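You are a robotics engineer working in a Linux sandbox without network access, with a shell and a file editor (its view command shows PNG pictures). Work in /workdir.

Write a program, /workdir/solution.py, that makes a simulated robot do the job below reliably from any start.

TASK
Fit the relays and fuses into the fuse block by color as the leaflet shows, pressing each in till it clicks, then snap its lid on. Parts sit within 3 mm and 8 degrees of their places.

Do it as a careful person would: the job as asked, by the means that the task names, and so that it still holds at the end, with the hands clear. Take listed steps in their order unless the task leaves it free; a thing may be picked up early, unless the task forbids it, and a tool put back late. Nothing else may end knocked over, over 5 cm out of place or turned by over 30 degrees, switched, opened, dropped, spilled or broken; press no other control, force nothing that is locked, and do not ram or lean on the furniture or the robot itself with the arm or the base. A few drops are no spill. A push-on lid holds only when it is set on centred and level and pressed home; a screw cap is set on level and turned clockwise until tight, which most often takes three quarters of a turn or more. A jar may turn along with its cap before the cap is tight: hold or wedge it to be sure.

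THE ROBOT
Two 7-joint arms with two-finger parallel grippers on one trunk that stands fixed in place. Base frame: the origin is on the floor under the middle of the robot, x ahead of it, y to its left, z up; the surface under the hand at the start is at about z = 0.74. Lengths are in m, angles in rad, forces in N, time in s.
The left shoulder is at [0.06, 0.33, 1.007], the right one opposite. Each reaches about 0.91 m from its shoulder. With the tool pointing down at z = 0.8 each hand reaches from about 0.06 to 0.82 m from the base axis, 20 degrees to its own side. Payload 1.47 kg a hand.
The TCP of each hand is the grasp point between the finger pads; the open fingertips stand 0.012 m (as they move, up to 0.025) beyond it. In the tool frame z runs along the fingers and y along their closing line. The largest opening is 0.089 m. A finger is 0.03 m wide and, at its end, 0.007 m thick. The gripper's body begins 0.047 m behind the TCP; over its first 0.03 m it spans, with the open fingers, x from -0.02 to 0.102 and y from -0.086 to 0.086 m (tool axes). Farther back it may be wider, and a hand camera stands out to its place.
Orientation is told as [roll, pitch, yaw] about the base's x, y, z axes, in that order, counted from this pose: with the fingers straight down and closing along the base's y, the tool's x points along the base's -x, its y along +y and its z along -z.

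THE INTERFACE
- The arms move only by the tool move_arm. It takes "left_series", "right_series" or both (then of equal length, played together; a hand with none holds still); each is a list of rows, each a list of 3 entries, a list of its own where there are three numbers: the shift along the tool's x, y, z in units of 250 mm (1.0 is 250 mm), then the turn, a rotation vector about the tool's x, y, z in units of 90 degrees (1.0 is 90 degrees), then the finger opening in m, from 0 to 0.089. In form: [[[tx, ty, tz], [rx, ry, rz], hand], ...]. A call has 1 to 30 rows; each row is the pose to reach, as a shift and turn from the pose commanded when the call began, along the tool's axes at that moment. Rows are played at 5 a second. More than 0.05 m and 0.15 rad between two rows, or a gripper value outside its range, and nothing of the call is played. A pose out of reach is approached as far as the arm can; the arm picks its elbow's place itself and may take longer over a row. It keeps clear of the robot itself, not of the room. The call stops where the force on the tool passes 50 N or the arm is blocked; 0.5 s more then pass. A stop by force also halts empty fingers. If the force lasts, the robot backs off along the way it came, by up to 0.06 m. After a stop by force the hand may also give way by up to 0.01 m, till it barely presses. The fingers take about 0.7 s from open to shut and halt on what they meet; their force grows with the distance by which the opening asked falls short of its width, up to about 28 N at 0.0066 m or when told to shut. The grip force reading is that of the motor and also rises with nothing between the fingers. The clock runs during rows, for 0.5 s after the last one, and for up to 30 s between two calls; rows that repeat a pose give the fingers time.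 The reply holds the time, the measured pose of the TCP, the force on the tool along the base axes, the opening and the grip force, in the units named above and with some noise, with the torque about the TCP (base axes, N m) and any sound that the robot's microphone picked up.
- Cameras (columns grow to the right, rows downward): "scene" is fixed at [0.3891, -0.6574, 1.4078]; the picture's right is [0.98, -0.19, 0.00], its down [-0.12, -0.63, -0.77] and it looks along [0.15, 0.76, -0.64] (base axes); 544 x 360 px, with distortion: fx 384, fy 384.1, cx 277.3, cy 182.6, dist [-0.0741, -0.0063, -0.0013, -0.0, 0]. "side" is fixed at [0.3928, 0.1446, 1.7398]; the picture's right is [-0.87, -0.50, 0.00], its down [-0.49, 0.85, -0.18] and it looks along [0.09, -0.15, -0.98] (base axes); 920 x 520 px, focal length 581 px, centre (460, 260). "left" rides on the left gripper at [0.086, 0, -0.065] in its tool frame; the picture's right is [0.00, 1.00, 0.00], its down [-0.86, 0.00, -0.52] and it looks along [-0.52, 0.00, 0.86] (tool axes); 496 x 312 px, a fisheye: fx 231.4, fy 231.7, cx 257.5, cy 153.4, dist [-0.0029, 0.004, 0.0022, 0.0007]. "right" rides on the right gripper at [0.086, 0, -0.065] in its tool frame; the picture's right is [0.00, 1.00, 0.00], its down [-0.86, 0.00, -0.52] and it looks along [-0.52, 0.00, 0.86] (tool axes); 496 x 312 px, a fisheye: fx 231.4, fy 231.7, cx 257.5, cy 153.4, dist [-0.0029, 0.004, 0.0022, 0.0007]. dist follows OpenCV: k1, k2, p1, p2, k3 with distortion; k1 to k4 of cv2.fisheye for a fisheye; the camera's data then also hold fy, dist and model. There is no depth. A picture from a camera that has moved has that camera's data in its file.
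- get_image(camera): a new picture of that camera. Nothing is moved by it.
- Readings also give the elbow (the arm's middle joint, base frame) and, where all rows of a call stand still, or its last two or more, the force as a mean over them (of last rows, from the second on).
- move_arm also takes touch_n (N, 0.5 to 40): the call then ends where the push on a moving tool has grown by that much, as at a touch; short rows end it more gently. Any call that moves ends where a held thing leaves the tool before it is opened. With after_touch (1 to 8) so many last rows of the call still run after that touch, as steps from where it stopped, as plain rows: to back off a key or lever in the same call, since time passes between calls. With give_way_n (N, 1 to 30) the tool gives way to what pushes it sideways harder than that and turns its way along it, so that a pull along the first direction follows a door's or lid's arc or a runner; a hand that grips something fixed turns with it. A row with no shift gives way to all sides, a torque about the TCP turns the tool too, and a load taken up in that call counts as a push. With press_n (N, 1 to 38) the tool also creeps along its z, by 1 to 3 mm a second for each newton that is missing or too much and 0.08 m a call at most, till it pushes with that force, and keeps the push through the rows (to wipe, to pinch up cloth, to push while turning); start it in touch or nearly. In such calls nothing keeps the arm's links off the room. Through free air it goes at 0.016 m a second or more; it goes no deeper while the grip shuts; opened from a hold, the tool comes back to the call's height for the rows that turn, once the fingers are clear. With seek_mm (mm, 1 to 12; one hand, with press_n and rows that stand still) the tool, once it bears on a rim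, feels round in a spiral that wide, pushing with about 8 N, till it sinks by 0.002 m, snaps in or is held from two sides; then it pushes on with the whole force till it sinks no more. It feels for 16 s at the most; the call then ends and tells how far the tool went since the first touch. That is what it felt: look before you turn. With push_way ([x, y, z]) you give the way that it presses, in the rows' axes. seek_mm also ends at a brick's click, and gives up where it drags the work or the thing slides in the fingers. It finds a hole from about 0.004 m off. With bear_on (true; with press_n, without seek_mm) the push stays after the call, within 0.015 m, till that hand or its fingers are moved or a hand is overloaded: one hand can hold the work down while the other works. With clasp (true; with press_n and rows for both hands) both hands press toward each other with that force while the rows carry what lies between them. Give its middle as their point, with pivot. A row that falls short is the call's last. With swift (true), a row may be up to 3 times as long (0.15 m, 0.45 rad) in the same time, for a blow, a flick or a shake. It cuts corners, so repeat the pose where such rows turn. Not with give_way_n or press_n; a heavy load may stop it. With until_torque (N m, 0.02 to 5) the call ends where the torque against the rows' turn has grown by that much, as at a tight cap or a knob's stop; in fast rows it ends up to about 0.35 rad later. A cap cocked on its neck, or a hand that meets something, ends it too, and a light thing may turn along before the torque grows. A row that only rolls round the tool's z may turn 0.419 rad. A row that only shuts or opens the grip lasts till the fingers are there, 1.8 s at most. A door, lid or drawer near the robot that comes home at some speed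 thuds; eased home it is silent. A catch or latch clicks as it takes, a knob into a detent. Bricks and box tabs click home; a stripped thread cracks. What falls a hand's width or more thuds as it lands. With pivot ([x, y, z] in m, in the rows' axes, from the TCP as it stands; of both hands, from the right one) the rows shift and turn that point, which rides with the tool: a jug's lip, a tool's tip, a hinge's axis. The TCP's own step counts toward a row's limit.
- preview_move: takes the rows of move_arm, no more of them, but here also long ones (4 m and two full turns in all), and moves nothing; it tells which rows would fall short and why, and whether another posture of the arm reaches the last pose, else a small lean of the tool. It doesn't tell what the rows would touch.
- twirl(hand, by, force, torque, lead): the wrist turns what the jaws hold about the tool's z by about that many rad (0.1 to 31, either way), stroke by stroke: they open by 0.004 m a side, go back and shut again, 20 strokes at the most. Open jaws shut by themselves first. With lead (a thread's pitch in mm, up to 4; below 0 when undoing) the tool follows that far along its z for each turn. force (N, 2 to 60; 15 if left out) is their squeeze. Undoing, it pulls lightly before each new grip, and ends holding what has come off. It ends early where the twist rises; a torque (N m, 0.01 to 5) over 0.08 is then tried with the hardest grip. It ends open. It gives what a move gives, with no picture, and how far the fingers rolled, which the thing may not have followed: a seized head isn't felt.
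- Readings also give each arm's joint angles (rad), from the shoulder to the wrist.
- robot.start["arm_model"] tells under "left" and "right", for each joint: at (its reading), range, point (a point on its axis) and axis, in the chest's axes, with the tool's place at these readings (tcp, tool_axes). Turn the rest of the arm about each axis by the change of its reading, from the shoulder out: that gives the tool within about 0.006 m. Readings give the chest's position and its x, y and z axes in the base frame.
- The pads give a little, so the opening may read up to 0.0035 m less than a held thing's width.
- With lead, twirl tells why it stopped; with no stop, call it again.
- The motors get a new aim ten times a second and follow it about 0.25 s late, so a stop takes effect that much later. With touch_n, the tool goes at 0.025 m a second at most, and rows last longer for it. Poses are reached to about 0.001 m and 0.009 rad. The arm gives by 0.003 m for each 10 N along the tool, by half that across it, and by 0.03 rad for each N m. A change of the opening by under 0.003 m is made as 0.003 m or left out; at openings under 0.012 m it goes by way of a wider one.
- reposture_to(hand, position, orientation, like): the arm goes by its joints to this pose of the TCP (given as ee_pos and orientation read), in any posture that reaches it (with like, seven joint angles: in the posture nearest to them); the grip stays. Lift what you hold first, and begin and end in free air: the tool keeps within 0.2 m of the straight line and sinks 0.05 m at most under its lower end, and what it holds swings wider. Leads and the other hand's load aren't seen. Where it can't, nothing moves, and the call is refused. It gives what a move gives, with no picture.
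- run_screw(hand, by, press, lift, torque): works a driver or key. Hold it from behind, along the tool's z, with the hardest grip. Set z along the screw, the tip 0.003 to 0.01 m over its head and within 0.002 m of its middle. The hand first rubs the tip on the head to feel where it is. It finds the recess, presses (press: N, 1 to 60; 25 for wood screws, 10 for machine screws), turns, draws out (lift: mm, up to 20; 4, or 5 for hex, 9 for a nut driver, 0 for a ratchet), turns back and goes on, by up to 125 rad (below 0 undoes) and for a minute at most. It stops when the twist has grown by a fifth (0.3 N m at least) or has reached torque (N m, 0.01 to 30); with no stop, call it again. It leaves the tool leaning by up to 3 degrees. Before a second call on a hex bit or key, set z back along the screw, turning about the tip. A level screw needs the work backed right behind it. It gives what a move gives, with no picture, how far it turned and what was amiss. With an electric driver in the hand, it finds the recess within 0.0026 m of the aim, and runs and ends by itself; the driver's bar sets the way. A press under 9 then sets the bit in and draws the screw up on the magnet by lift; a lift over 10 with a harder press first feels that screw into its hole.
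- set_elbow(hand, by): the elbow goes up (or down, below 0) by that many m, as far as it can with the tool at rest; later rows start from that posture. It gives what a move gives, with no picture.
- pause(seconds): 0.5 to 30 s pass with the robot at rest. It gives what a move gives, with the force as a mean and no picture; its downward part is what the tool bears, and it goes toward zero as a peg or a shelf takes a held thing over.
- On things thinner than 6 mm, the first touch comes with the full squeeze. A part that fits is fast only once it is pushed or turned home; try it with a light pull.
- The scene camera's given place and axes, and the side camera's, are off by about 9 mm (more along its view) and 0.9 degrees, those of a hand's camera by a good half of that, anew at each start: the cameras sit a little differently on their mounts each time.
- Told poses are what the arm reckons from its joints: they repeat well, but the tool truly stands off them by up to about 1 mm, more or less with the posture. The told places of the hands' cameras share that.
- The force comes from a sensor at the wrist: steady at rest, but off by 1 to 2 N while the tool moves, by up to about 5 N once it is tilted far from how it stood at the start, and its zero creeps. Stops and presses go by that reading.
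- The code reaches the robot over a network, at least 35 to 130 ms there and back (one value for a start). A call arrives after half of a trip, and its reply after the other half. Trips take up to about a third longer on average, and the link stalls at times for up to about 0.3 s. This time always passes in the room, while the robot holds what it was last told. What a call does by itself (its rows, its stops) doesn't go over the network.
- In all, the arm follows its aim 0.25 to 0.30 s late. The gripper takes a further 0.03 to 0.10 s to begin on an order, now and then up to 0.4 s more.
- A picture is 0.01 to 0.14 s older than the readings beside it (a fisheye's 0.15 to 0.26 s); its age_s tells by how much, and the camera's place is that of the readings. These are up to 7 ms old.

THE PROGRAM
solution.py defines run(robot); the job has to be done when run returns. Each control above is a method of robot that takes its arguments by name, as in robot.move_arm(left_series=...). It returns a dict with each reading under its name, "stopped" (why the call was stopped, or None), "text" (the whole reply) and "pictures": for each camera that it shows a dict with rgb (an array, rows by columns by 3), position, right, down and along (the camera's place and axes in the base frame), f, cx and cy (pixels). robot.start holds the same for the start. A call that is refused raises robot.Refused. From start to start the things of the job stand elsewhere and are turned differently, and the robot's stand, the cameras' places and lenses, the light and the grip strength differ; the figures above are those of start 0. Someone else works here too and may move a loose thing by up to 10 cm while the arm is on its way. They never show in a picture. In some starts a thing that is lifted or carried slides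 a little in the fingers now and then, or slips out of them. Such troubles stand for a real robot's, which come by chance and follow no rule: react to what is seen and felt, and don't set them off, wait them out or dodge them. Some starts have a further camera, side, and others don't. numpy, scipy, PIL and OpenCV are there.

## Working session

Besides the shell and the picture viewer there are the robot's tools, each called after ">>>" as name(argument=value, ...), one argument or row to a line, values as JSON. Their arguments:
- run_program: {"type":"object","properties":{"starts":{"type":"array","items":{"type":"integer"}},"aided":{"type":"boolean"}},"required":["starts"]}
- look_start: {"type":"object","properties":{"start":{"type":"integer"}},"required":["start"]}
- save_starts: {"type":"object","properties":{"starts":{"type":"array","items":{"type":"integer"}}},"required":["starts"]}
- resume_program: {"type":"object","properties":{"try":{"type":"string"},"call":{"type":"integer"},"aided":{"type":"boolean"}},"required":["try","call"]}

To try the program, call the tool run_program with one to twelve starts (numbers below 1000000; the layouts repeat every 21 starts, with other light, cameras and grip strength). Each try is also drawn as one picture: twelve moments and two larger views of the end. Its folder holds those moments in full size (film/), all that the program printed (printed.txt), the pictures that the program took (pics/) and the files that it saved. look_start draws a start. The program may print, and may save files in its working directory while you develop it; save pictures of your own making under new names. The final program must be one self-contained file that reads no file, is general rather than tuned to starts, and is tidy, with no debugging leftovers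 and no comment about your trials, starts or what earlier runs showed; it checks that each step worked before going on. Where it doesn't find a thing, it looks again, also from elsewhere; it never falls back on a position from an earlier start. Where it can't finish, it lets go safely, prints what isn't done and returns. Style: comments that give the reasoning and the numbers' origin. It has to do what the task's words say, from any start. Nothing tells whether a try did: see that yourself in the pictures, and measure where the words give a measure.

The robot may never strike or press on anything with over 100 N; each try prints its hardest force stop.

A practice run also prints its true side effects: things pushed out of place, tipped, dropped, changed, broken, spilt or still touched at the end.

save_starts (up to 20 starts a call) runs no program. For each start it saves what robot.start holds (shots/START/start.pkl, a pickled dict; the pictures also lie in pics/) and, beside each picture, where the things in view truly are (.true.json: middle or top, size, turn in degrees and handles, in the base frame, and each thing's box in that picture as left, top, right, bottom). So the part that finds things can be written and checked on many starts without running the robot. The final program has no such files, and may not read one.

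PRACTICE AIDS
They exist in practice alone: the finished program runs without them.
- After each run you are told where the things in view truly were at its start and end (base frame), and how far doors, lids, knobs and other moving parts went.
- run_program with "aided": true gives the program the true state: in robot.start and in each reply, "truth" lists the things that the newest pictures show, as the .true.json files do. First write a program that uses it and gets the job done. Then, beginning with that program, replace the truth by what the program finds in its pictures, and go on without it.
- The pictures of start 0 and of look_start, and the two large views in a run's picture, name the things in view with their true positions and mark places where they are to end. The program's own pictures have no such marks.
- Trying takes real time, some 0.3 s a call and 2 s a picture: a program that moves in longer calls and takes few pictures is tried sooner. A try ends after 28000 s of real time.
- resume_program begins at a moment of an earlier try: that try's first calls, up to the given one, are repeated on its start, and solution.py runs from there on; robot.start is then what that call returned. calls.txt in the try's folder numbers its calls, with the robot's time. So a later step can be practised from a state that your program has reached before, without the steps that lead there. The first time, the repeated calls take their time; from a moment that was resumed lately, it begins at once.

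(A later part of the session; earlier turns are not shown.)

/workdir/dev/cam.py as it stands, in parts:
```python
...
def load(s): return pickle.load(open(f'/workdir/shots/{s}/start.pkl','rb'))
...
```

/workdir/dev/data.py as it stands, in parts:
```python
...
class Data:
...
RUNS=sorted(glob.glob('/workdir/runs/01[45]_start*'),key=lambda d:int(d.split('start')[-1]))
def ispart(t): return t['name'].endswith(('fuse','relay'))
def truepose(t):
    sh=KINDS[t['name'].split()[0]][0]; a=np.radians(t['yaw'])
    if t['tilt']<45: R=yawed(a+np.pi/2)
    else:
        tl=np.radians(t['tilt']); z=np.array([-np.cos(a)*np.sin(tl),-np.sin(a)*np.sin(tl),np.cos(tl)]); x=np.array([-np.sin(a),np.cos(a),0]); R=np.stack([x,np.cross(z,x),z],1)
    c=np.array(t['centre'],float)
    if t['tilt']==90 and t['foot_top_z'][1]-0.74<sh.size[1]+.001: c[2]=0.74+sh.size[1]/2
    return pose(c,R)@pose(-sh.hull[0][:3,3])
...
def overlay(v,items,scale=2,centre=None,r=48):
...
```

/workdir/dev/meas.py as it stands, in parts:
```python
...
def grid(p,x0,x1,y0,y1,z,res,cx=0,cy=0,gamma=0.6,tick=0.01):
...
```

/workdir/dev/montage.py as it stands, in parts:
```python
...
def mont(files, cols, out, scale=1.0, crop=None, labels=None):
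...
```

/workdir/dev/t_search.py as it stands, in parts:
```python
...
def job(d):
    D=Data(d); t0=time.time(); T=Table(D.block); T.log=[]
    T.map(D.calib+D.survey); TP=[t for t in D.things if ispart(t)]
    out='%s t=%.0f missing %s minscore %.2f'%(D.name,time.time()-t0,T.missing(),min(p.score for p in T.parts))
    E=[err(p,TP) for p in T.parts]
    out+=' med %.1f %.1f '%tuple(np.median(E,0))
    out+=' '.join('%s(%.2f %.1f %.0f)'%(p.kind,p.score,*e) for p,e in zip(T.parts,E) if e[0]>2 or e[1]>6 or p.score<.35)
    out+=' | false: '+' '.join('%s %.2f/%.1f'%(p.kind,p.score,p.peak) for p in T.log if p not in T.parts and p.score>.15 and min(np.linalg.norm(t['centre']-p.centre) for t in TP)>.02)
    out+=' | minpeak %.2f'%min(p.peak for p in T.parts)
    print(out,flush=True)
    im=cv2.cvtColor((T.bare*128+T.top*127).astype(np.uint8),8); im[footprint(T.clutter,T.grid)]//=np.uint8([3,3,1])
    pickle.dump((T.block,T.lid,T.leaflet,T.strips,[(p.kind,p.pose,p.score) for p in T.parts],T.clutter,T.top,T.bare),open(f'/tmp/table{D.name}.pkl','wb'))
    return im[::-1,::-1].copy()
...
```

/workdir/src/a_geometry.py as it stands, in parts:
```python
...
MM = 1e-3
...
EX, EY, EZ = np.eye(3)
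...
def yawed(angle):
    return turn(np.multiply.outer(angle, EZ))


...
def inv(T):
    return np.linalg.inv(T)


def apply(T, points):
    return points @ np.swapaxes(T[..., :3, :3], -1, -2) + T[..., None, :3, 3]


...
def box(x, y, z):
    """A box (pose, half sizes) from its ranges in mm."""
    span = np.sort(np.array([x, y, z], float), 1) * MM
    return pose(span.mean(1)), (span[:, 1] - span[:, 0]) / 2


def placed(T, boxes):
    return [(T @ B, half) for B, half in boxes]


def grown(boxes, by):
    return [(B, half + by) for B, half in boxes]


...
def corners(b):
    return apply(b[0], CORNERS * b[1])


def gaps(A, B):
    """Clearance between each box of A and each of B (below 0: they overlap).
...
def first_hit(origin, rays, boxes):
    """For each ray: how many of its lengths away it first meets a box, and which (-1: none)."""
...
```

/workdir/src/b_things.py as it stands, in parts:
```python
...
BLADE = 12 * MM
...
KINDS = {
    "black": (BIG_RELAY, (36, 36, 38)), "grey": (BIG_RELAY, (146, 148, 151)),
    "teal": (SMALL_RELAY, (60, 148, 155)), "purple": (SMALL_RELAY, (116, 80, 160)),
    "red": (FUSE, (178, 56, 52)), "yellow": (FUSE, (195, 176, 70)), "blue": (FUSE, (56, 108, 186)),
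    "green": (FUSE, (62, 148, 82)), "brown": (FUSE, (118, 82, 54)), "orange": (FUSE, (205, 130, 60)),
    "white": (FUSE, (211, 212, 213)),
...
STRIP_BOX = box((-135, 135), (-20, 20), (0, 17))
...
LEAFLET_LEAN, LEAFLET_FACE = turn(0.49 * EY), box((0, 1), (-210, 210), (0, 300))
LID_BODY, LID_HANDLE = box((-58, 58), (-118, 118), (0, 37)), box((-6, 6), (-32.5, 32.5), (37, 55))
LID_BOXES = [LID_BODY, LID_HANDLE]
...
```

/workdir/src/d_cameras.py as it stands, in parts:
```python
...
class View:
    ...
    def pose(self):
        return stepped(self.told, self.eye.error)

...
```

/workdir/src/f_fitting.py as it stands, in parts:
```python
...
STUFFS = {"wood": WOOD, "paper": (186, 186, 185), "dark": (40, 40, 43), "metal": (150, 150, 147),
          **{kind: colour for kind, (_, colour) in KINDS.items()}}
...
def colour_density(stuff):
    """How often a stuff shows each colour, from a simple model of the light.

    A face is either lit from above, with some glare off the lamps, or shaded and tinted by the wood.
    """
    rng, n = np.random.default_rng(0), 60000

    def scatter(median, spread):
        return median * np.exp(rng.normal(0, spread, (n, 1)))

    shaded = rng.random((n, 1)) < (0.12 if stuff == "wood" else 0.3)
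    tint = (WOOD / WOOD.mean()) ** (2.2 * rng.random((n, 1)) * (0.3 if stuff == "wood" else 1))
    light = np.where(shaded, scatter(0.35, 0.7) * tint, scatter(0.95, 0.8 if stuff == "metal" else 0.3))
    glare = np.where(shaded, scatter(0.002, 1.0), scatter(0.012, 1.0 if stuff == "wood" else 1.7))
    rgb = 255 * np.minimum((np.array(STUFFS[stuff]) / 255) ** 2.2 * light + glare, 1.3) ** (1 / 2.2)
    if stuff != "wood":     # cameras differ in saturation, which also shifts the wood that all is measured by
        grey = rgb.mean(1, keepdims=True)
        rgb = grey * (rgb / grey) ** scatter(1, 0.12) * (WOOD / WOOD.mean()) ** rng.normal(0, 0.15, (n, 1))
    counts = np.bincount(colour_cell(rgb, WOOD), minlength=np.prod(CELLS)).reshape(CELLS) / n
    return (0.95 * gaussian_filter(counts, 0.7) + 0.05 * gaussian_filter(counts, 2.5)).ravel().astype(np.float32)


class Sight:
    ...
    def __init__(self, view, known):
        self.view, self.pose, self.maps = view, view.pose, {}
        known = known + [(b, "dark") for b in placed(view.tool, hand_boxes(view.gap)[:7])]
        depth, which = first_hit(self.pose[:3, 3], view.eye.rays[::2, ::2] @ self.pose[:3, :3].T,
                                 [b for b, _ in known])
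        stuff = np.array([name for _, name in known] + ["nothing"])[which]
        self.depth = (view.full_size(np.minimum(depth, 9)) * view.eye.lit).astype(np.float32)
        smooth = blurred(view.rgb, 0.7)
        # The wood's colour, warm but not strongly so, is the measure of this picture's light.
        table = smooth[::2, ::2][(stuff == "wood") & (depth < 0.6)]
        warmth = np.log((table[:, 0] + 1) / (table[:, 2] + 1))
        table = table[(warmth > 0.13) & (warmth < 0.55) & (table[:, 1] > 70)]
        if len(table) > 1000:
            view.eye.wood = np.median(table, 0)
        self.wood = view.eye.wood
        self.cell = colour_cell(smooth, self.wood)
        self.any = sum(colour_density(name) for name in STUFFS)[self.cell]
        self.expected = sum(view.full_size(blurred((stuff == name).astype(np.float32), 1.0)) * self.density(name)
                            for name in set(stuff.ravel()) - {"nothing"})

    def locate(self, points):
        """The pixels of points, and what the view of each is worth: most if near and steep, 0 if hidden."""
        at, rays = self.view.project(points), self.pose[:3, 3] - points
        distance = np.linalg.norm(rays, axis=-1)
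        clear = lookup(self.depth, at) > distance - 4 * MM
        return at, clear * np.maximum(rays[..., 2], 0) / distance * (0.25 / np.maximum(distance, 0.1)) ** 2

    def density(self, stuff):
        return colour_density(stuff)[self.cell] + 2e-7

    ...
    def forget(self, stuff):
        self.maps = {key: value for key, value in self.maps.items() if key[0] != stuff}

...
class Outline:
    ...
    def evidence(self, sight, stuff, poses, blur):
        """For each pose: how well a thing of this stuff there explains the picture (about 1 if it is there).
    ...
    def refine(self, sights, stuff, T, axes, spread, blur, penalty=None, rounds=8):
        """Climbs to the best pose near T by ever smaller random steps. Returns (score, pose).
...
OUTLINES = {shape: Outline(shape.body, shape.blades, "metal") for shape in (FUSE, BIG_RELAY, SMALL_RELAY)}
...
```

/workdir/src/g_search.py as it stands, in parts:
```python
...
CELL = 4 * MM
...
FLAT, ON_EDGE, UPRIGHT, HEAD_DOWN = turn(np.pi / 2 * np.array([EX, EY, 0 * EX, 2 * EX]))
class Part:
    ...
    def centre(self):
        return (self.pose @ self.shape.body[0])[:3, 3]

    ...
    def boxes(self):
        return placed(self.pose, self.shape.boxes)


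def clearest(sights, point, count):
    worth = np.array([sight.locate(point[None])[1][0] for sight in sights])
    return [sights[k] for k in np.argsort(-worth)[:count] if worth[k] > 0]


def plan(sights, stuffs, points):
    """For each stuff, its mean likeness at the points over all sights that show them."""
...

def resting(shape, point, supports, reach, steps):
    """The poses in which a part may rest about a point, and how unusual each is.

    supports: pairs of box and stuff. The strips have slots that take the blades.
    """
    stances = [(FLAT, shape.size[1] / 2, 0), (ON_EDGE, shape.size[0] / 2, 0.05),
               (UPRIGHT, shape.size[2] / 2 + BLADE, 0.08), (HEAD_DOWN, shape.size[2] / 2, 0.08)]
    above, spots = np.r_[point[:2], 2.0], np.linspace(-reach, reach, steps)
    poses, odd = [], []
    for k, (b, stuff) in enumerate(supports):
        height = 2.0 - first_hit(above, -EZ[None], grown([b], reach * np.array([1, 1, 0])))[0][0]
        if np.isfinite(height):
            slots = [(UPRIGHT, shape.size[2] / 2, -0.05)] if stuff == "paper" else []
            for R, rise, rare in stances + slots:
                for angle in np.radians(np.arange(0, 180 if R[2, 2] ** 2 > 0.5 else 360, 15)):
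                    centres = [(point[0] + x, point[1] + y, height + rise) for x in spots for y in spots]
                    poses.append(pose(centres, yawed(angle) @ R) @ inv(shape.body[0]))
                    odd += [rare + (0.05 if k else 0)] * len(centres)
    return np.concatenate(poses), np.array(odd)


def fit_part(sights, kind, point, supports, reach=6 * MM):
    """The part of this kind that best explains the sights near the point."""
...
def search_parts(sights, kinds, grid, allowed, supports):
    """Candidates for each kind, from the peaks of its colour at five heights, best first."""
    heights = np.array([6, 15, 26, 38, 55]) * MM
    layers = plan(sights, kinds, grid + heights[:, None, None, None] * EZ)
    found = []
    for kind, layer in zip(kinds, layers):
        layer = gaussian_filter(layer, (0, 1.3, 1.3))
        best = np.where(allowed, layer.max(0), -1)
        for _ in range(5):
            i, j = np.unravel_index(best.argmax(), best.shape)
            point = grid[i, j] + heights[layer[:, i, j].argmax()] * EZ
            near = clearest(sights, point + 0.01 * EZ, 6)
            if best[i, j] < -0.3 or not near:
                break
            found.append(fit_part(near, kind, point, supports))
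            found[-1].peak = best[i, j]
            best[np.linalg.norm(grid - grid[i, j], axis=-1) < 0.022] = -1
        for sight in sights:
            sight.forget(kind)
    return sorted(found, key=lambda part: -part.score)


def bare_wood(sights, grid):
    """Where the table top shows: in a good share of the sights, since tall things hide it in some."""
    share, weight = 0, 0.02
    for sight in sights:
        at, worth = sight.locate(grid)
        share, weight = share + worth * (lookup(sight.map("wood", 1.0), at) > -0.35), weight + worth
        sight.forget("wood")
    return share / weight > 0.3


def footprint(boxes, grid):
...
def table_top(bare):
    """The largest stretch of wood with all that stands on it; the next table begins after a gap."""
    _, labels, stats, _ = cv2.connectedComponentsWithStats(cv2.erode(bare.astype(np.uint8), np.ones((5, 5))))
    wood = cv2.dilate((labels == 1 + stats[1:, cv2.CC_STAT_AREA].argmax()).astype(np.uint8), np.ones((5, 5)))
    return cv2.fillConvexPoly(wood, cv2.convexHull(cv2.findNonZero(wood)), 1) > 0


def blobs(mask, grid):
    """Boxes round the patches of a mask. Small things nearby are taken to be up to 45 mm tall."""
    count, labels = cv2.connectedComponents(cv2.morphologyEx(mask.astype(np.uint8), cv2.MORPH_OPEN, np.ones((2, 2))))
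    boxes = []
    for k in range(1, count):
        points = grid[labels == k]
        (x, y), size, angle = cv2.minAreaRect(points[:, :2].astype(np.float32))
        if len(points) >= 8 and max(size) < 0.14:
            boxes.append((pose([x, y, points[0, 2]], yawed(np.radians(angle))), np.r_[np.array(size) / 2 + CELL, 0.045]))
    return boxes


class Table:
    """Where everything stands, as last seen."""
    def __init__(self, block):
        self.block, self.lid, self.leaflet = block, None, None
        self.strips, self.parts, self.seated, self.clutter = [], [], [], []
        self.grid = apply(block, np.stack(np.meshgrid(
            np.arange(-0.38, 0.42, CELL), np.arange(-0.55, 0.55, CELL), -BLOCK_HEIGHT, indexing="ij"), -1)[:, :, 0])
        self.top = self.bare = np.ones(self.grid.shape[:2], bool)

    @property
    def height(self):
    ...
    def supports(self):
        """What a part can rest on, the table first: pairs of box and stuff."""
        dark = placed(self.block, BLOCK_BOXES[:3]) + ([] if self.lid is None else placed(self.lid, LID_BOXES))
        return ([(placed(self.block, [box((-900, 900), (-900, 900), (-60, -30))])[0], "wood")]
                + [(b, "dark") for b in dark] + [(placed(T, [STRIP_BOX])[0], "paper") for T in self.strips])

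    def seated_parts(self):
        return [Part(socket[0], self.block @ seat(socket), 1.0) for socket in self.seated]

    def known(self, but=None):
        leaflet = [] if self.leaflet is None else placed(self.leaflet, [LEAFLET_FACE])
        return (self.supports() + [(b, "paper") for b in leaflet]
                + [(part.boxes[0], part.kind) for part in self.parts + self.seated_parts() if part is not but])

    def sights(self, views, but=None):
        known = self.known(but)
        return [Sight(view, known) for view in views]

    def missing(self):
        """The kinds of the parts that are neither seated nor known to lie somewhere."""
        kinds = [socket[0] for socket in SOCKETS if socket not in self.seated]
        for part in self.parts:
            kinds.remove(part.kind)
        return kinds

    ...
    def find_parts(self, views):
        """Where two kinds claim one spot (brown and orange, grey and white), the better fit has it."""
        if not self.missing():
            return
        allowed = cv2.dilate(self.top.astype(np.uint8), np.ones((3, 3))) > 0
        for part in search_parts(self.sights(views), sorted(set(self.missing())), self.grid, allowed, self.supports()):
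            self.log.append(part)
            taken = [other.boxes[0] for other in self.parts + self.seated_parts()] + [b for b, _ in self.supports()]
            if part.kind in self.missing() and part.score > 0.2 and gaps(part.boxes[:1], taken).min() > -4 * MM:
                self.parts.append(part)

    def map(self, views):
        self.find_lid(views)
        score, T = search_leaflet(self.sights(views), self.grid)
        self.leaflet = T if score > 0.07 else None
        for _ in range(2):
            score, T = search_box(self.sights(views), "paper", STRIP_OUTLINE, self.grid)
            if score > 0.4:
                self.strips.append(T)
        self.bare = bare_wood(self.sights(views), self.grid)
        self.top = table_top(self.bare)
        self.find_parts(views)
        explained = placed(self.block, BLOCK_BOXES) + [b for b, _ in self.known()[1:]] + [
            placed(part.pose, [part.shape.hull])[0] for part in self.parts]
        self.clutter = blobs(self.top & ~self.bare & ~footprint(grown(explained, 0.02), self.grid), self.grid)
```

View /workdir/view/b.png

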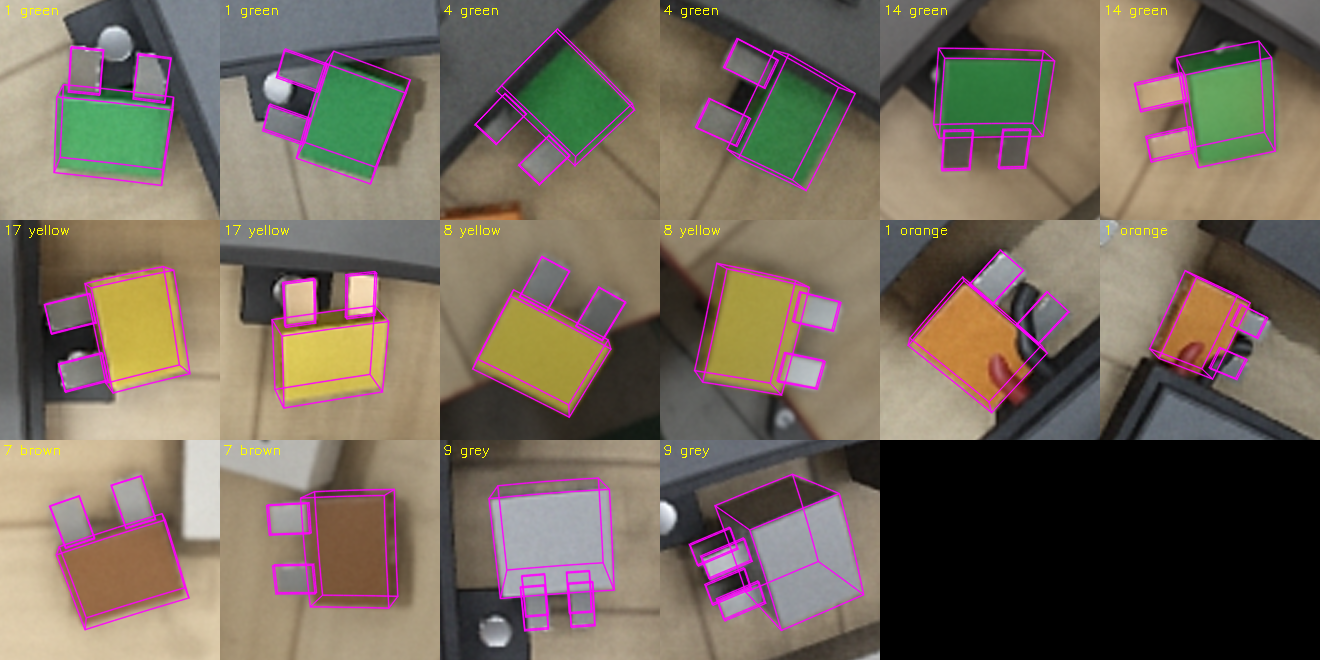

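```bash
cd /workdir && python - <<'E'
p='/workdir/src/f_fitting.py'; s=open(p).read()
s=s.replace('''        stuff = np.array([name for _, name in known] + ["nothing"])[which]''','''        stuff = np.array([name for _, name in known] + ["room"])[which]''')
s=s.replace('''                            for name in set(stuff.ravel()) - {"nothing"})''','''                            for name in set(stuff.ravel()))''')
s=s.replace('''    rng, n = np.random.default_rng(0), 60000
''','''    if stuff == "room":     # beyond the table any dull colour may show
        return sum(colour_density(name) for name in ("wood", "paper", "dark", "metal", "brown", "white"))
    rng, n = np.random.default_rng(0), 60000
''')
open(p,'w').write(s)
p='/workdir/src/g_search.py'; s=open(p).read()
s=s.replace('''    layers = plan(sights, kinds, grid + heights[:, None, None, None] * EZ)
    found = []
    for kind, layer in zip(kinds, layers):
        layer = gaussian_filter(layer, (0, 1.3, 1.3))
        best = np.where(allowed, layer.max(0), -1)
        for _ in range(5):
''','''    names = sorted(set(kinds))
    found = []
    for kind, layer in zip(names, plan(sights, names, grid + heights[:, None, None, None] * EZ)):
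        layer = gaussian_filter(layer, (0, 1.3, 1.3)) - 0.5 * np.maximum(gaussian_filter(layer, (0, 6, 6)), 0)
        best = np.where(allowed, layer.max(0), -1)
        for _ in range(6):
''')
s=s.replace('''            if best[i, j] < -0.3 or not near:
''','''            sure = sum(part.kind == kind and part.score > 0.8 for part in found)
            if best[i, j] < -0.3 or not near or sure >= kinds.count(kind):
''')
s=s.replace("sorted(set(self.missing())), self.grid, allowed","self.missing(), self.grid, allowed")
s=s.replace('''        allowed = cv2.dilate(self.top.astype(np.uint8), np.ones((3, 3))) > 0
''','''        allowed = self.top & ((cv2.dilate(self.bare.astype(np.uint8), np.ones((15, 15))) > 0)
                              | footprint(grown([b for b, _ in self.supports()[1:]], 0.03), self.grid))
''')
s=s.replace('''        self.top = self.bare = np.ones(self.grid.shape[:2], bool)
''','''        self.top = self.bare = np.ones(self.grid.shape[:2], bool)
        self.board = placed(block, [box((-900, 900), (-900, 900), (-60, -30))])[0]
''')
s=s.replace('''        return ([(placed(self.block, [box((-900, 900), (-900, 900), (-60, -30))])[0], "wood")]
                + [(b, "dark") for b in dark] + [(placed(T, [STRIP_BOX])[0], "paper") for T in self.strips])''','''        return ([(self.board, "wood")] + [(b, "dark") for b in dark]
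                + [(placed(T, [STRIP_BOX])[0], "paper") for T in self.strips])''')
s=s.replace('''        self.top = table_top(self.bare)
''','''        self.top = table_top(self.bare)
        self.board = upright_box(self.grid[self.top] - 0.02 * EZ, 0, 0.02)
''')
s=s.replace('''def blobs(mask, grid):''','''def upright_box(points, margin, half_height):
    (x, y), size, angle = cv2.minAreaRect(points[:, :2].astype(np.float32))
    return pose([x, y, points[0, 2]], yawed(np.radians(angle))), np.r_[np.array(size) / 2 + margin, half_height]


def blobs(mask, grid):''')
s=s.replace('''    boxes = []
    for k in range(1, count):
        points = grid[labels == k]
        (x, y), size, angle = cv2.minAreaRect(points[:, :2].astype(np.float32))
        if len(points) >= 8 and max(size) < 0.14:
            boxes.append((pose([x, y, points[0, 2]], yawed(np.radians(angle))), np.r_[np.array(size) / 2 + CELL, 0.045]))
    return boxes
''','''    boxes = [upright_box(grid[labels == k], CELL, 0.045) for k in range(1, count) if (labels == k).sum() >= 8]
    return [b for b in boxes if b[1].max() < 0.075]
''')
open(p,'w').write(s)
p='/workdir/dev/t_search.py'; s=open(p).read()
s=s.replace("if e[0]>2 or e[1]>6 or p.score<.35","if e[0]>13 or p.score<.6").replace("p.score>.15","p.score>.3").replace("'%s %.2f/%.1f'%(p.kind,p.score,p.peak)","'%s %.2f %s'%(p.kind,p.score,np.round((p.centre-D.block[:3,3])*100).astype(int))")
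open(p,'w').write(s)
E
export OMP_NUM_THREADS=1 OPENBLAS_NUM_THREADS=1; time python dev/t_search.py
```

```text
2 t=33 missing [] minscore 0.66 med 0.6 0.7  | false: brown 0.53 [36 16 -2] grey 0.47 [30 12 -1] grey 0.40 [ 26 -41   0] grey 0.40 [ 26 -40   0] grey 0.36 [ 25 -39   2] | minpeak 0.67
1 t=34 missing ['black'] minscore 0.77 med 1.2 0.4  | false: grey 0.42 [33 21 -1] grey 0.41 [ 33 -19  -1] grey 0.41 [ 33 -20  -1] grey 0.37 [ 36 -19  -2] | minpeak 0.63
4 t=33 missing [] minscore 0.77 med 0.7 0.5  | false: brown 0.43 [37 25 -3] brown 0.39 [37 25 -3] | minpeak 0.27
5 t=33 missing ['black'] minscore 0.52 med 0.9 0.5 grey(0.52 330.6 76) | false: grey 0.46 [ 31 -20  -1] grey 0.43 [ 26 -42  -1] grey 0.34 [ 25 -39   2] | minpeak 0.71
7 t=33 missing [] minscore 0.28 med 1.5 0.8 grey(0.44 356.0 90) black(0.28 291.8 171) | false: grey 0.41 [ 26 -42  -1] grey 0.41 [ 26 -42  -1] grey 0.38 [ 32 -20  -1] grey 0.38 [ 33 -20  -1] grey 0.34 [32 20 -1] | minpeak 0.69
6 t=33 missing [] minscore 0.39 med 0.5 0.6 grey(0.39 546.1 78) | false: grey 0.38 [ 35 -17  -2] grey 0.38 [ 32 -17  -2] grey 0.37 [ 26 -41  -1] | minpeak 0.64
9 t=34 missing [] minscore 0.62 med 0.7 0.8 white(0.62 193.2 75) | false: white 0.62 [ 32 -21  -3] white 0.58 [32 18 -2] white 0.56 [ 33 -22  -3] white 0.48 [ 30 -22   0] grey 0.47 [ 26 -42  -1] grey 0.45 [ 34 -22  -1] grey 0.35 [ 25 -39   2] grey 0.31 [ 30 -22  -1] | minpeak 0.61
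8 t=36 missing [] minscore 0.52 med 0.8 0.7 grey(0.52 335.2 105) | false: grey 0.50 [ 33 -20  -1] grey 0.50 [ 33 -20  -1] grey 0.43 [ 26 -42  -1] grey 0.42 [32 20 -1] | minpeak 0.65
14 t=35 missing [] minscore 0.57 med 0.8 0.5 black(0.57 1.0 1) | false: grey 0.43 [ 26 -42  -1] grey 0.40 [ 26 -41   0] grey 0.37 [ 25 -39   2] grey 0.35 [ 33 -20  -1] grey 0.30 [ 29 -20  -1] | minpeak 0.74
13 t=40 missing ['black'] minscore 0.56 med 0.9 0.6 black(0.56 0.7 1) | false: grey 0.41 [33 20 -1] grey 0.40 [ 26 -41   0] grey 0.37 [ 26 -42  -1] grey 0.36 [ 34 -20  -1] yellow 0.36 [ -4 -49  -2] | minpeak 0.56
16 t=32 missing ['black'] minscore 0.74 med 0.7 0.2  | false: grey 0.43 [ 33 -21  -1] grey 0.43 [ 33 -21  -1] grey 0.38 [ 26 -41   0] grey 0.35 [ 25 -39   1] grey 0.30 [ 30 -21  -1] | minpeak 0.66
17 t=34 missing [] minscore 0.25 med 1.7 0.6 black(0.25 200.8 144) | false: white 0.54 [ 34 -21  -3] white 0.50 [35 18 -2] grey 0.48 [ 35 -21  -2] white 0.47 [33 18 -2] white 0.40 [ 31 -22  -1] grey 0.38 [ 28 -42  -1] grey 0.36 [ 27 -39   1] grey 0.34 [ 34 -21  -1] grey 0.32 [33 19 -1] | minpeak 0.48
18 t=34 missing ['black', 'black'] minscore 0.38 med 0.7 0.7 grey(0.38 345.0 113) | false: grey 0.38 [ 26 -42  -1] grey 0.37 [ 33 -20  -2] grey 0.32 [ 25 -39   1] grey 0.32 [ 26 -40   0] | minpeak 0.45
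19 t=33 missing ['black'] minscore 0.69 med 0.7 0.3  | false: orange 0.36 [ -4 -48  -2] orange 0.34 [ 12 -48  -2] orange 0.33 [ 12 -48  -2] orange 0.33 [ 11 -49  -2] orange 0.30 [ -4 -49  -2] | minpeak 0.44
20 t=34 missing ['black'] minscore 0.49 med 1.3 0.5 grey(0.49 1.6 90) | false: brown 0.59 [36 23 -2] brown 0.59 [36 23 -2] grey 0.48 [ 33 -20  -1] grey 0.47 [ 33 -20  -1] grey 0.46 [32 20 -1] brown 0.36 [  3 -42  -2] grey 0.35 [ 25 -39   1] grey 0.34 [ 26 -42  -1] | minpeak 0.61
real	4m32.976s
user	8m31.590s
sys	0m1.272s
```

View /workdir/view/a.png

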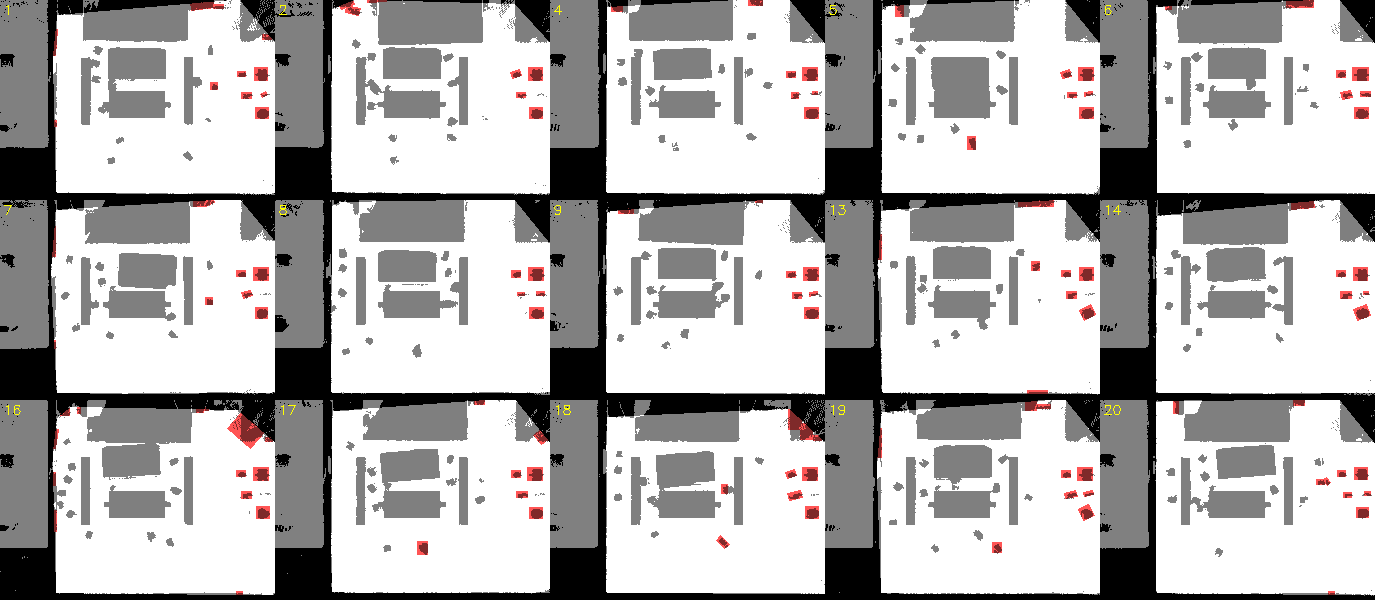

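```bash
cd /workdir && cat > /tmp/t.py <<'E'
import sys; sys.path.insert(0,'/workdir/dev')
from data import *
def table(D):
    T=Table(D.block); T.log=[]
    _,T.lid,T.leaflet,T.strips,P,T.clutter,T.top,T.bare=pickle.load(open(f'/tmp/table{D.name}.pkl','rb'))
    T.board=upright_box(T.grid[T.top]-0.02*EZ,0,0.02); return T
ims=[];lab=[]
for s,k in((18,'black'),(17,'black'),(5,'grey'),(9,'white')):
    D=Data([d for d in RUNS if d.endswith('start%d'%s)][0]); T=table(D)
    S=T.sights(D.calib+D.survey)
    H=np.array([6,15,26,38,55])*MM
    L=plan(S,[k],T.grid+H[:,None,None,None]*EZ)[0]
    ims.append(cv2.cvtColor(np.uint8(127+127*L.max(0))[::-1,::-1].copy(),8)); lab.append(f'{s} {k}')
    for t in D.things:
        if t['name'].startswith(k):
            P=truepose(t); c=(P@KINDS[k][0].body[0])[:3,3]; near=clearest(S,c+.015*EZ,6)
            ij=np.unravel_index(np.linalg.norm((T.grid-c)[...,:2],axis=-1).argmin(),T.grid.shape[:2])
            f=fit_part(near,k,c,T.supports())
            print(s,t['name'],t['tilt'],np.round(c-D.block[:3,3],2),L[:,ij[0],ij[1]],'true',np.array([OUTLINES[KINDS[k][0]].evidence(x,k,P[None],1.0)[0] for x in near]).round(2),'fit %.2f'%f.score,np.round((f.centre-c)*1e3,1))
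            for x in near[:2]:
                ims.append(overlay(x.view,[(f.boxes,(255,0,255))],2.5,c,44)); lab.append('')
mont(ims,6,'/workdir/view/b.png',labels=lab,scale=.8)
E
python /tmp/t.py
```

```text
18 black relay 90 [ 0.05 -0.16 -0.02] [ 0.5467  0.8357  0.8422  0.7466 -0.7733] true [0.75 0.68 0.79 0.82 0.79 0.73] fit 0.79 [ 0.5  0.3 -0.2]
18 black relay 90 [-0.15 -0.14 -0.02] [ 0.7004  0.8596  0.8597  0.1144 -0.5763] true [0.94 0.84 0.65 0.45 0.6  0.79] fit 0.72 [ 0.1  0.3 -0.2]
17 black relay 90 [ 0.09 -0.15 -0.02] [ 0.4962  0.8535  0.838   0.4865 -0.6215] true [0.72 0.55 0.78 0.86 0.46 0.67] fit 0.68 [0.1 0.3 1.1]
17 black relay 90 [-0.17 -0.05 -0.02] [ 0.7268  0.7893  0.7631  0.0172 -0.8214] true [0.67 0.77 1.01 0.91 0.82 0.87] fit 0.91 [0.7 0.9 1.1]
5 grey relay 0 [-0.  -0.2  0. ] [ 0.      0.1928  0.2813  0.6688 -0.1273] true [0.59 0.51 0.41 0.52 0.46 0.51] fit 0.50 [-0.1 -0.  -0.9]
9 white fuse 0 [ 0.13  0.21 -0.  ] [ 0.     -0.126  -0.1662 -0.082  -0.2548] true [0.21 0.15 0.2  0.08 0.26 0.14] fit 0.07 [  7.2  -9.1 -23.2]
```

View /workdir/view/b.png

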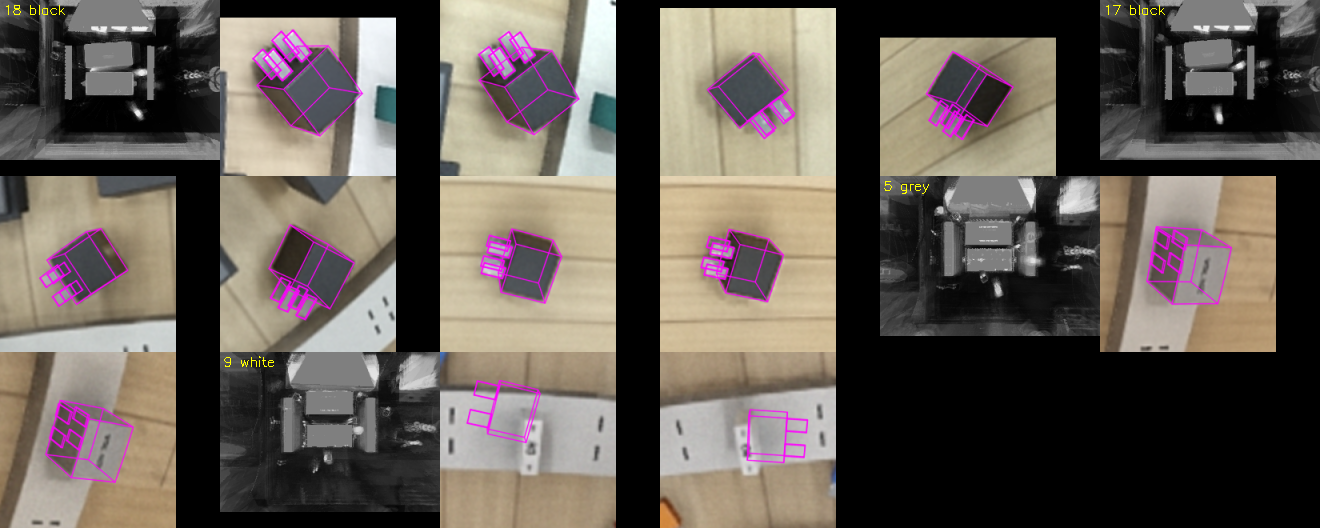

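```bash
cd /workdir && cat >> dev/data.py <<'E'
def loadtable(D):
    T=Table(D.block); T.log=[]
    _,T.lid,T.leaflet,T.strips,P,T.clutter,T.top,T.bare=pickle.load(open(f'/tmp/table{D.name}.pkl','rb'))
    T.found=[Part(*p) for p in P]
    T.board=upright_box(T.grid[T.top]-0.02*EZ,0,0.02); return T
def data(s): return Data([d for d in RUNS if d.endswith('start%d'%s)][0])
E
ls /tmp/table*.pkl | wc -l; cat > /tmp/t.py <<'E'
import sys; sys.path.insert(0,'/workdir/dev')
from data import *
for s in (9,5,6,7,13,18,20,1):
    D=data(s); T=loadtable(D); S=T.sights(D.calib+D.survey)
    for k in('white','grey'):
        sh=KINDS[k][0]; out=[]
        for st in T.strips:
            xs=np.arange(-.125,.126,.002); P=st@pose(xs[:,None]*EX+.017*EZ,yawed(np.pi/2))
            W=np.array([x.locate(apply(P,np.array([[0,0,.03]]))[:,0])[1] for x in S])
            E=np.array([OUTLINES[sh].evidence(x,k,P,1.0) if w.max()>.2 else np.zeros(len(P)) for x,w in zip(S,W)])
            W=W*(W>.2); sc=(W*E).sum(0)/W.sum(0); sc0=sc.copy()
            for _ in range(2):
                i=sc.argmax(); out.append('%.2f@%s'%(sc[i],np.round((P[i,:2,3]-D.block[:2,3])*1e3).astype(int))); sc[max(0,i-8):i+9]=-1
            out.append('med %.2f |'%np.median(sc0))
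        print(s,k,*out)
    print('   ',[(t['name'],np.round((t['centre']-D.block[:3,3])[:2]*1e3).astype(int).tolist()) for t in D.things if ispart(t) and t['tilt']<10])
E
python /tmp/t.py
```

```text
15
9 white -0.05@[ 158 -205] -0.07@[ 178 -205] med -0.15 | 0.13@[132 204] -0.06@[166 204] med -0.15 |
9 grey -0.23@[ 170 -205] -0.24@[  60 -205] med -0.27 | -0.02@[136 204] -0.14@[110 204] med -0.27 |
    [('white fuse', [133, 206])]
5 white -0.06@[142 204] -0.07@[166 204] med -0.14 | 0.06@[   4 -205] 0.03@[ -14 -205] med -0.13 |
5 grey -0.17@[170 204] -0.18@[144 204] med -0.26 | 0.51@[  -6 -205] 0.36@[ 110 -205] med -0.14 |
    [('black relay', [111, -205]), ('grey relay', [-5, -205])]
6 white 0.07@[   4 -204] 0.05@[ -14 -204] med -0.11 | 0.02@[ 92 204] -0.03@[178 203] med -0.14 |
6 grey 0.50@[  -6 -204] 0.03@[  12 -204] med -0.22 | -0.13@[102 203] -0.14@[120 203] med -0.23 |
    [('red fuse', [93, 205]), ('grey relay', [-5, -205])]
7 white 0.07@[   4 -205] 0.02@[ -14 -205] med -0.15 | -0.12@[178 205] -0.13@[138 205] med -0.17 |
7 grey 0.44@[  -6 -205] -0.02@[  12 -205] med -0.26 | -0.20@[144 205] -0.24@[166 205] med -0.28 |
    [('grey relay', [-7, -205])]
13 white -0.06@[ 179 -205] -0.09@[ 157 -205] med -0.16 | 0.01@[ 93 204] 0.00@[-27 204] med -0.15 |
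13 grey -0.19@[ 169 -205] -0.24@[ 151 -205] med -0.28 | -0.17@[ 83 204] -0.18@[101 204] med -0.25 |
    [('red fuse', [93, 204]), ('yellow fuse', [-27, 204])]
18 white 0.01@[ 53 204] -0.11@[179 204] med -0.17 | 0.05@[   4 -204] 0.02@[ -14 -204] med -0.16 |
18 grey -0.16@[ 43 204] -0.19@[ 25 204] med -0.28 | 0.41@[  -6 -204] -0.01@[  12 -204] med -0.26 |
    [('orange fuse', [53, 205]), ('grey relay', [-5, -205]), ('teal relay', [53, -205])]
20 white -0.05@[166 205] -0.06@[142 205] med -0.13 | 0.06@[   4 -205] 0.03@[ -14 -205] med -0.12 |
20 grey -0.17@[ 24 205] -0.19@[170 205] med -0.25 | 0.49@[  -6 -205] 0.10@[  12 -205] med -0.23 |
    [('grey relay', [-5, -205])]
1 white -0.09@[ 158 -205] -0.11@[  98 -205] med -0.16 | -0.09@[167 204] -0.11@[143 204] med -0.17 |
1 grey -0.23@[  60 -205] -0.23@[  80 -205] med -0.28 | -0.22@[149 204] -0.22@[171 204] med -0.30 |
    []
```

```bash
cd /workdir && python - <<'E'
p='/workdir/src/f_fitting.py'; s=open(p).read()
s=s.replace('''    rng, n = np.random.default_rng(0), 60000
''','''    if stuff == "print":
        return sum(colour_density(name) for name in STUFFS)
    rng, n = np.random.default_rng(0), 60000
''')
s=s.replace('''        self.any = sum(colour_density(name) for name in STUFFS)[self.cell]''','''        self.any = self.density("print")''')
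open(p,'w').write(s)
p='/workdir/src/b_things.py'; s=open(p).read()
s=s.replace('''LID_BODY, LID_HANDLE =''','''LEAFLET_STAND = box((0, 175), (-210, 210), (0, 300))
LID_BODY, LID_HANDLE =''')
open(p,'w').write(s)
p='/workdir/src/g_search.py'; s=open(p).read()
i=s.index('def resting'); j=s.index('def bare_wood')
s=s[:i]+'''def resting(shape, point, supports):
    """The poses in which a part may rest about a point, and how unusual each is."""
    stances = [(FLAT, shape.size[1] / 2, 0), (ON_EDGE, shape.size[0] / 2, 0.05),
               (UPRIGHT, shape.size[2] / 2 + BLADE, 0.08), (HEAD_DOWN, shape.size[2] / 2, 0.08)]
    spots = np.array([(x, y, 0) for x in (-6, -2, 2, 6) for y in (-6, -2, 2, 6)]) * MM
    poses, odd = [], []
    for k, b in enumerate(grown([b for b, _ in supports], np.array([6, 6, 0]) * MM)):
        drop = first_hit(point + EZ, -EZ[None], [b])[0][0]
        for R, rise, rare in stances if np.isfinite(drop) else ():
            for angle in np.radians(np.arange(0, 180 if R[2, 2] ** 2 > 0.5 else 360, 15)):
                poses.append(pose(point + spots + (1 - drop + rise) * EZ, yawed(angle) @ R) @ inv(shape.body[0]))
                odd += [rare + (0.05 if k else 0)] * len(spots)
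    return np.reshape(poses, (-1, 4, 4)), np.array(odd)


def in_slot(sights, kind, strip, near=None):
    """The best fit for a part that stands across a strip with its blades in a slot.

    This is a narrow guess, and a pale part earns little by its colour on the white strip:
    its score is raised by 0.35, which puts an empty strip at about 0.2.
    """
    (B, half), outline = strip, OUTLINES[KINDS[kind][0]]
    poses = B @ pose(np.arange(-0.125, 0.126, 0.002)[:, None] * EX + half[2] * EZ, yawed(np.pi / 2))
    if near is not None:
        poses = poses[np.linalg.norm(poses[:, :2, 3] - near[:2], axis=1) < 0.02]
    if not len(poses):
        return Part(kind, B, -1.0)
    worth = np.array([sight.locate(poses[:, :3, 3] + 0.03 * EZ)[1] for sight in sights])
    worth *= worth > 0.2
    scores = sum(w * outline.evidence(sight, kind, poses, 1.0) for sight, w in zip(sights, worth) if w.any())
    scores = (scores - 0.1) / (worth.sum(0) + 0.1)
    T = poses[scores.argmax()]
    T = outline.refine(clearest(sights, T[:3, 3] + 0.03 * EZ, 6) or sights, kind, T, np.eye(3),
                       [0.5 * MM, 0.5 * MM, 0, 0, 0, 0.02], 1.0, rounds=4)[1]
    return Part(kind, T, scores.max() + 0.35)


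def fit_part(sights, kind, point, supports):
    """The part of this kind that best explains the sights near the point."""
    shape = KINDS[kind][0]
    outline, best = OUTLINES[shape], Part(kind, pose(point), -1.0)
    poses, odd = resting(shape, point, supports)
    if not len(poses):
        return best
    scores = outline.score(sights[:4], kind, poses, 2.5) - odd
    for _ in range(4):
        k = scores.argmax()
        score, T = outline.refine(sights, kind, poses[k], np.eye(3), [2 * MM, 2 * MM, 0, 0, 0, 0.1], 1.0, rounds=5)
        if score - odd[k] > best.score:
            best = Part(kind, T, score - odd[k])
        alike = np.linalg.norm(poses[:, :3, :3] - poses[k, :3, :3], axis=1).max(1) < 0.6
        scores[alike & (np.abs(poses[:, 2, 3] - poses[k, 2, 3]) < 1 * MM)] = -np.inf
    slots = [in_slot(sights, kind, b, point) for b, stuff in supports if stuff == "paper"]
    return max([leaning(sights, best)] + slots, key=lambda part: part.score)


def leaning(sights, part):
    """Parts may lean on a tab or on each other: all six freedoms, if that is clearly better."""
    outline = OUTLINES[part.shape]
    level, T = outline.refine(sights, part.kind, part.pose, np.eye(3), [0.5 * MM, 0.5 * MM, 0, 0, 0, 0.03], 1.0)
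    score, free = level, T
    for blur, size in ((2.0, 1.0), (1.0, 0.4)):
        score, free = outline.refine(sights, part.kind, free, np.eye(3), size * np.repeat([2 * MM, 0.15], 3), blur)
    free = Part(part.kind, free, score - 0.03)
    if free.score > level and free.bottom > part.bottom - 2 * MM:
        return free
    return Part(part.kind, T, min(level, part.score + 0.02))


def search_parts(sights, kinds, grid, allowed, supports):
    """Candidates for each kind, from the strips and the peaks of its colour at five heights, best first."""
    heights, names, found = np.array([6, 15, 26, 38, 55]) * MM, sorted(set(kinds)), []
    for kind, layer in zip(names, plan(sights, names, grid + heights[:, None, None, None] * EZ)):
        found += [in_slot(sights, kind, b) for b, stuff in supports if stuff == "paper"]
        layer = gaussian_filter(layer, (0, 1.3, 1.3)) - 0.5 * np.maximum(gaussian_filter(layer, (0, 6, 6)), 0)
        best = np.where(allowed, layer.max(0), -1)
        for _ in range(4 + 2 * kinds.count(kind)):
            i, j = np.unravel_index(best.argmax(), best.shape)
            point = grid[i, j] + heights[layer[:, i, j].argmax()] * EZ
            near = clearest(sights, point + 0.01 * EZ, 6)
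            if best[i, j] < 0 or not near or (kinds.count(kind) == 1 and any(
                    part.kind == kind and part.score > 0.9 for part in found)):
                break
            found.append(fit_part(near, kind, point, supports))
            best[np.linalg.norm(grid - grid[i, j], axis=-1) < 0.022] = -1
        for sight in sights:
            sight.forget(kind)
    return sorted(found, key=lambda part: -part.score)


'''+s[j:]
s=s.replace('''        return placed(self.pose, self.shape.boxes)
''','''        return placed(self.pose, self.shape.boxes)

    @property
    def bottom(self):
        return min(corners(b)[:, 2].min() for b in self.boxes)
''')
s=s.replace('''        leaflet = [] if self.leaflet is None else placed(self.leaflet, [LEAFLET_FACE])
        return (self.supports() + [(b, "paper") for b in leaflet]
''','''        return (self.supports() + [(b, "print") for b in self.cards()]
''')
s=s.replace('''    def seated_parts(self):''','''    def cards(self):
        """The leaflet, and the corners to either side of it, where the next workplaces keep theirs."""
        if self.leaflet is None:
            return []
        front = (inv(self.block) @ self.leaflet)[0, 3] / MM - 15
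        return placed(self.leaflet, [LEAFLET_STAND]) + placed(
            self.block, [box((front, 700), (s * 395, s * 800), (-30, 240)) for s in (-1, 1)])

    def seated_parts(self):''')
s=s.replace('''        allowed = self.top & ((cv2.dilate(self.bare.astype(np.uint8), np.ones((15, 15))) > 0)
                              | footprint(grown([b for b, _ in self.supports()[1:]], 0.03), self.grid))
''','''        allowed = self.top & ~footprint(self.cards(), self.grid)
''')
s=s.replace('''            taken = [other.boxes[0] for other in self.parts + self.seated_parts()] + [b for b, _ in self.supports()]
            if part.kind in self.missing() and part.score > 0.2 and gaps(part.boxes[:1], taken).min() > -4 * MM:
                self.parts.append(part)
''','''            if part.kind in self.missing() and self.credible(part):
                self.add(part)

    def credible(self, part, but=None):
        """Parts that are there score from 0.5 up; other things and shadows stay under 0.4."""
        return part.score > 0.42 and gaps(part.boxes[:1], [b for b, _ in self.known(but)]).min() > -4 * MM

    def add(self, part):
        self.parts.append(part)
        self.clutter = [b for b in self.clutter if np.linalg.norm(b[0][:2, 3] - part.centre[:2]) > 0.02]
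''')
s=s.replace("self.clutter = blobs(self.top & ~self.bare","inland = cv2.erode(self.top.astype(np.uint8), np.ones((7, 7))) > 0\n        self.clutter = blobs(inland & ~self.bare")
open(p,'w').write(s)
p='/workdir/dev/t_search.py'; s=open(p).read()
s=s.replace("    out+=' | minpeak %.2f'%min(p.peak for p in T.parts)\n","")
open(p,'w').write(s)
E
export OMP_NUM_THREADS=1 OPENBLAS_NUM_THREADS=1; time python dev/t_search.py
```

```text
2 t=43 missing [] minscore 0.66 med 0.6 0.7  | false: 
1 t=53 missing [] minscore 0.77 med 1.2 0.4  | false: orange 0.33 [ -4 -48  -2] orange 0.31 [ -4 -49  -2]
4 t=46 missing [] minscore 0.77 med 0.7 0.5  | false: brown 0.38 [37 25 -2] white 0.31 [17 20  0] white 0.31 [ 16 -20   0]
5 t=50 missing [] minscore 0.84 med 0.9 0.3  | false: white 0.32 [  3 -51  -2] white 0.31 [  3 -51  -2]
6 t=42 missing [] minscore 0.77 med 0.5 0.5  | false: 
7 t=52 missing [] minscore 0.61 med 1.3 0.5  | false: brown 0.38 [38 23 -3] brown 0.36 [  3 -42  -2] brown 0.32 [38 30 -3]
8 t=44 missing ['grey'] minscore 0.76 med 0.8 0.7  | false: 
9 t=50 missing [] minscore 0.45 med 0.7 0.7 white(0.45 1.1 1) | false: white 0.30 [  4 -50  -2]
13 t=47 missing [] minscore 0.56 med 0.9 0.7 black(0.57 0.7 1) black(0.56 0.7 1) | false: brown 0.42 [  3 -42  -2] brown 0.40 [38 23 -3]
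14 t=46 missing [] minscore 0.57 med 0.8 0.5 black(0.57 1.0 1) | false: 
16 t=46 missing [] minscore 0.74 med 0.8 0.3  | false: white 0.34 [  4 -49  -1]
17 t=49 missing [] minscore 0.68 med 1.6 0.6  | false: 
18 t=52 missing ['brown'] minscore 0.72 med 0.7 0.6  | false: 
19 t=46 missing ['brown'] minscore 0.66 med 0.7 0.4  | false: white 0.32 [  4 -50  -2]
20 t=53 missing [] minscore 0.63 med 1.3 0.5  | false: brown 0.44 [36 23 -3] brown 0.42 [37 23 -3] brown 0.36 [  3 -42  -2] brown 0.35 [  3 -39  -1]
real	6m15.414s
user	11m51.606s
sys	0m4.351s
```

```bash
cd /workdir && cat > /tmp/t.py <<'E'
import sys; sys.path.insert(0,'/workdir/dev')
from data import *
ims=[];lab=[]
for s,k in((8,'grey'),(18,'brown'),(19,'brown')):
    D=data(s); T=loadtable(D)
    S=T.sights(D.calib+D.survey)
    H=np.array([6,15,26,38,55])*MM
    L=plan(S,[k],T.grid+H[:,None,None,None]*EZ)[0]
    ims.append(cv2.cvtColor(np.uint8(127+127*L.max(0))[::-1,::-1].copy(),8)); lab.append(f'{s} {k}')
    T.parts=T.found
    for t in D.things:
        if t['name'].startswith(k):
            P=truepose(t); c=(P@KINDS[k][0].body[0])[:3,3]; near=clearest(S,c+.015*EZ,6)
            ij=np.unravel_index(np.linalg.norm((T.grid-c)[...,:2],axis=-1).argmin(),T.grid.shape[:2])
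            f=fit_part(near,k,c,T.supports())
            print(s,t['name'],t['tilt'],np.round(c-D.block[:3,3],2),L[:,ij[0],ij[1]],'true',np.array([OUTLINES[KINDS[k][0]].evidence(x,k,P[None],1.0)[0] for x in near]).round(2),'fit %.2f'%f.score,np.round((f.centre-c)*1e3,1),np.sort(gaps(f.boxes[:1],[b for b,_ in T.known()])[0])[:3]*1e3)
            for x in near[:4]:
                ims.append(overlay(x.view,[(f.boxes,(255,0,255))],2.5,c,44)); lab.append('')
mont(ims,5,'/workdir/view/b.png',labels=lab,scale=.8)
E
python /tmp/t.py
```

```text
8 grey relay 90 [ 0.   -0.14 -0.01] [-0.6279 -0.1124  0.6528  0.8017  0.3979] true [0.08 0.08 0.06 0.2  0.08 0.05] fit 0.55 [  4.6 -10.1  -3.3] [-6.      0.     10.2899]
18 brown fuse 90 [-0.12  0.13 -0.03] [ 0.9374  0.9167  0.1295 -0.4966 -0.6322] true [1.26 1.17 1.19 0.99 1.06 1.07] fit 1.19 [-0.5  0.7 -0.2] [-0.     42.2611 46.2611]
19 brown fuse 90 [-0.17  0.11 -0.03] [ 0.8645  0.7948 -0.5785 -0.6521 -0.7212] true [0.89 1.04 0.95 0.97 1.18 0.79] fit 0.99 [-0.4  0.1  0.2] [ -0.      97.5727 101.5727]
```

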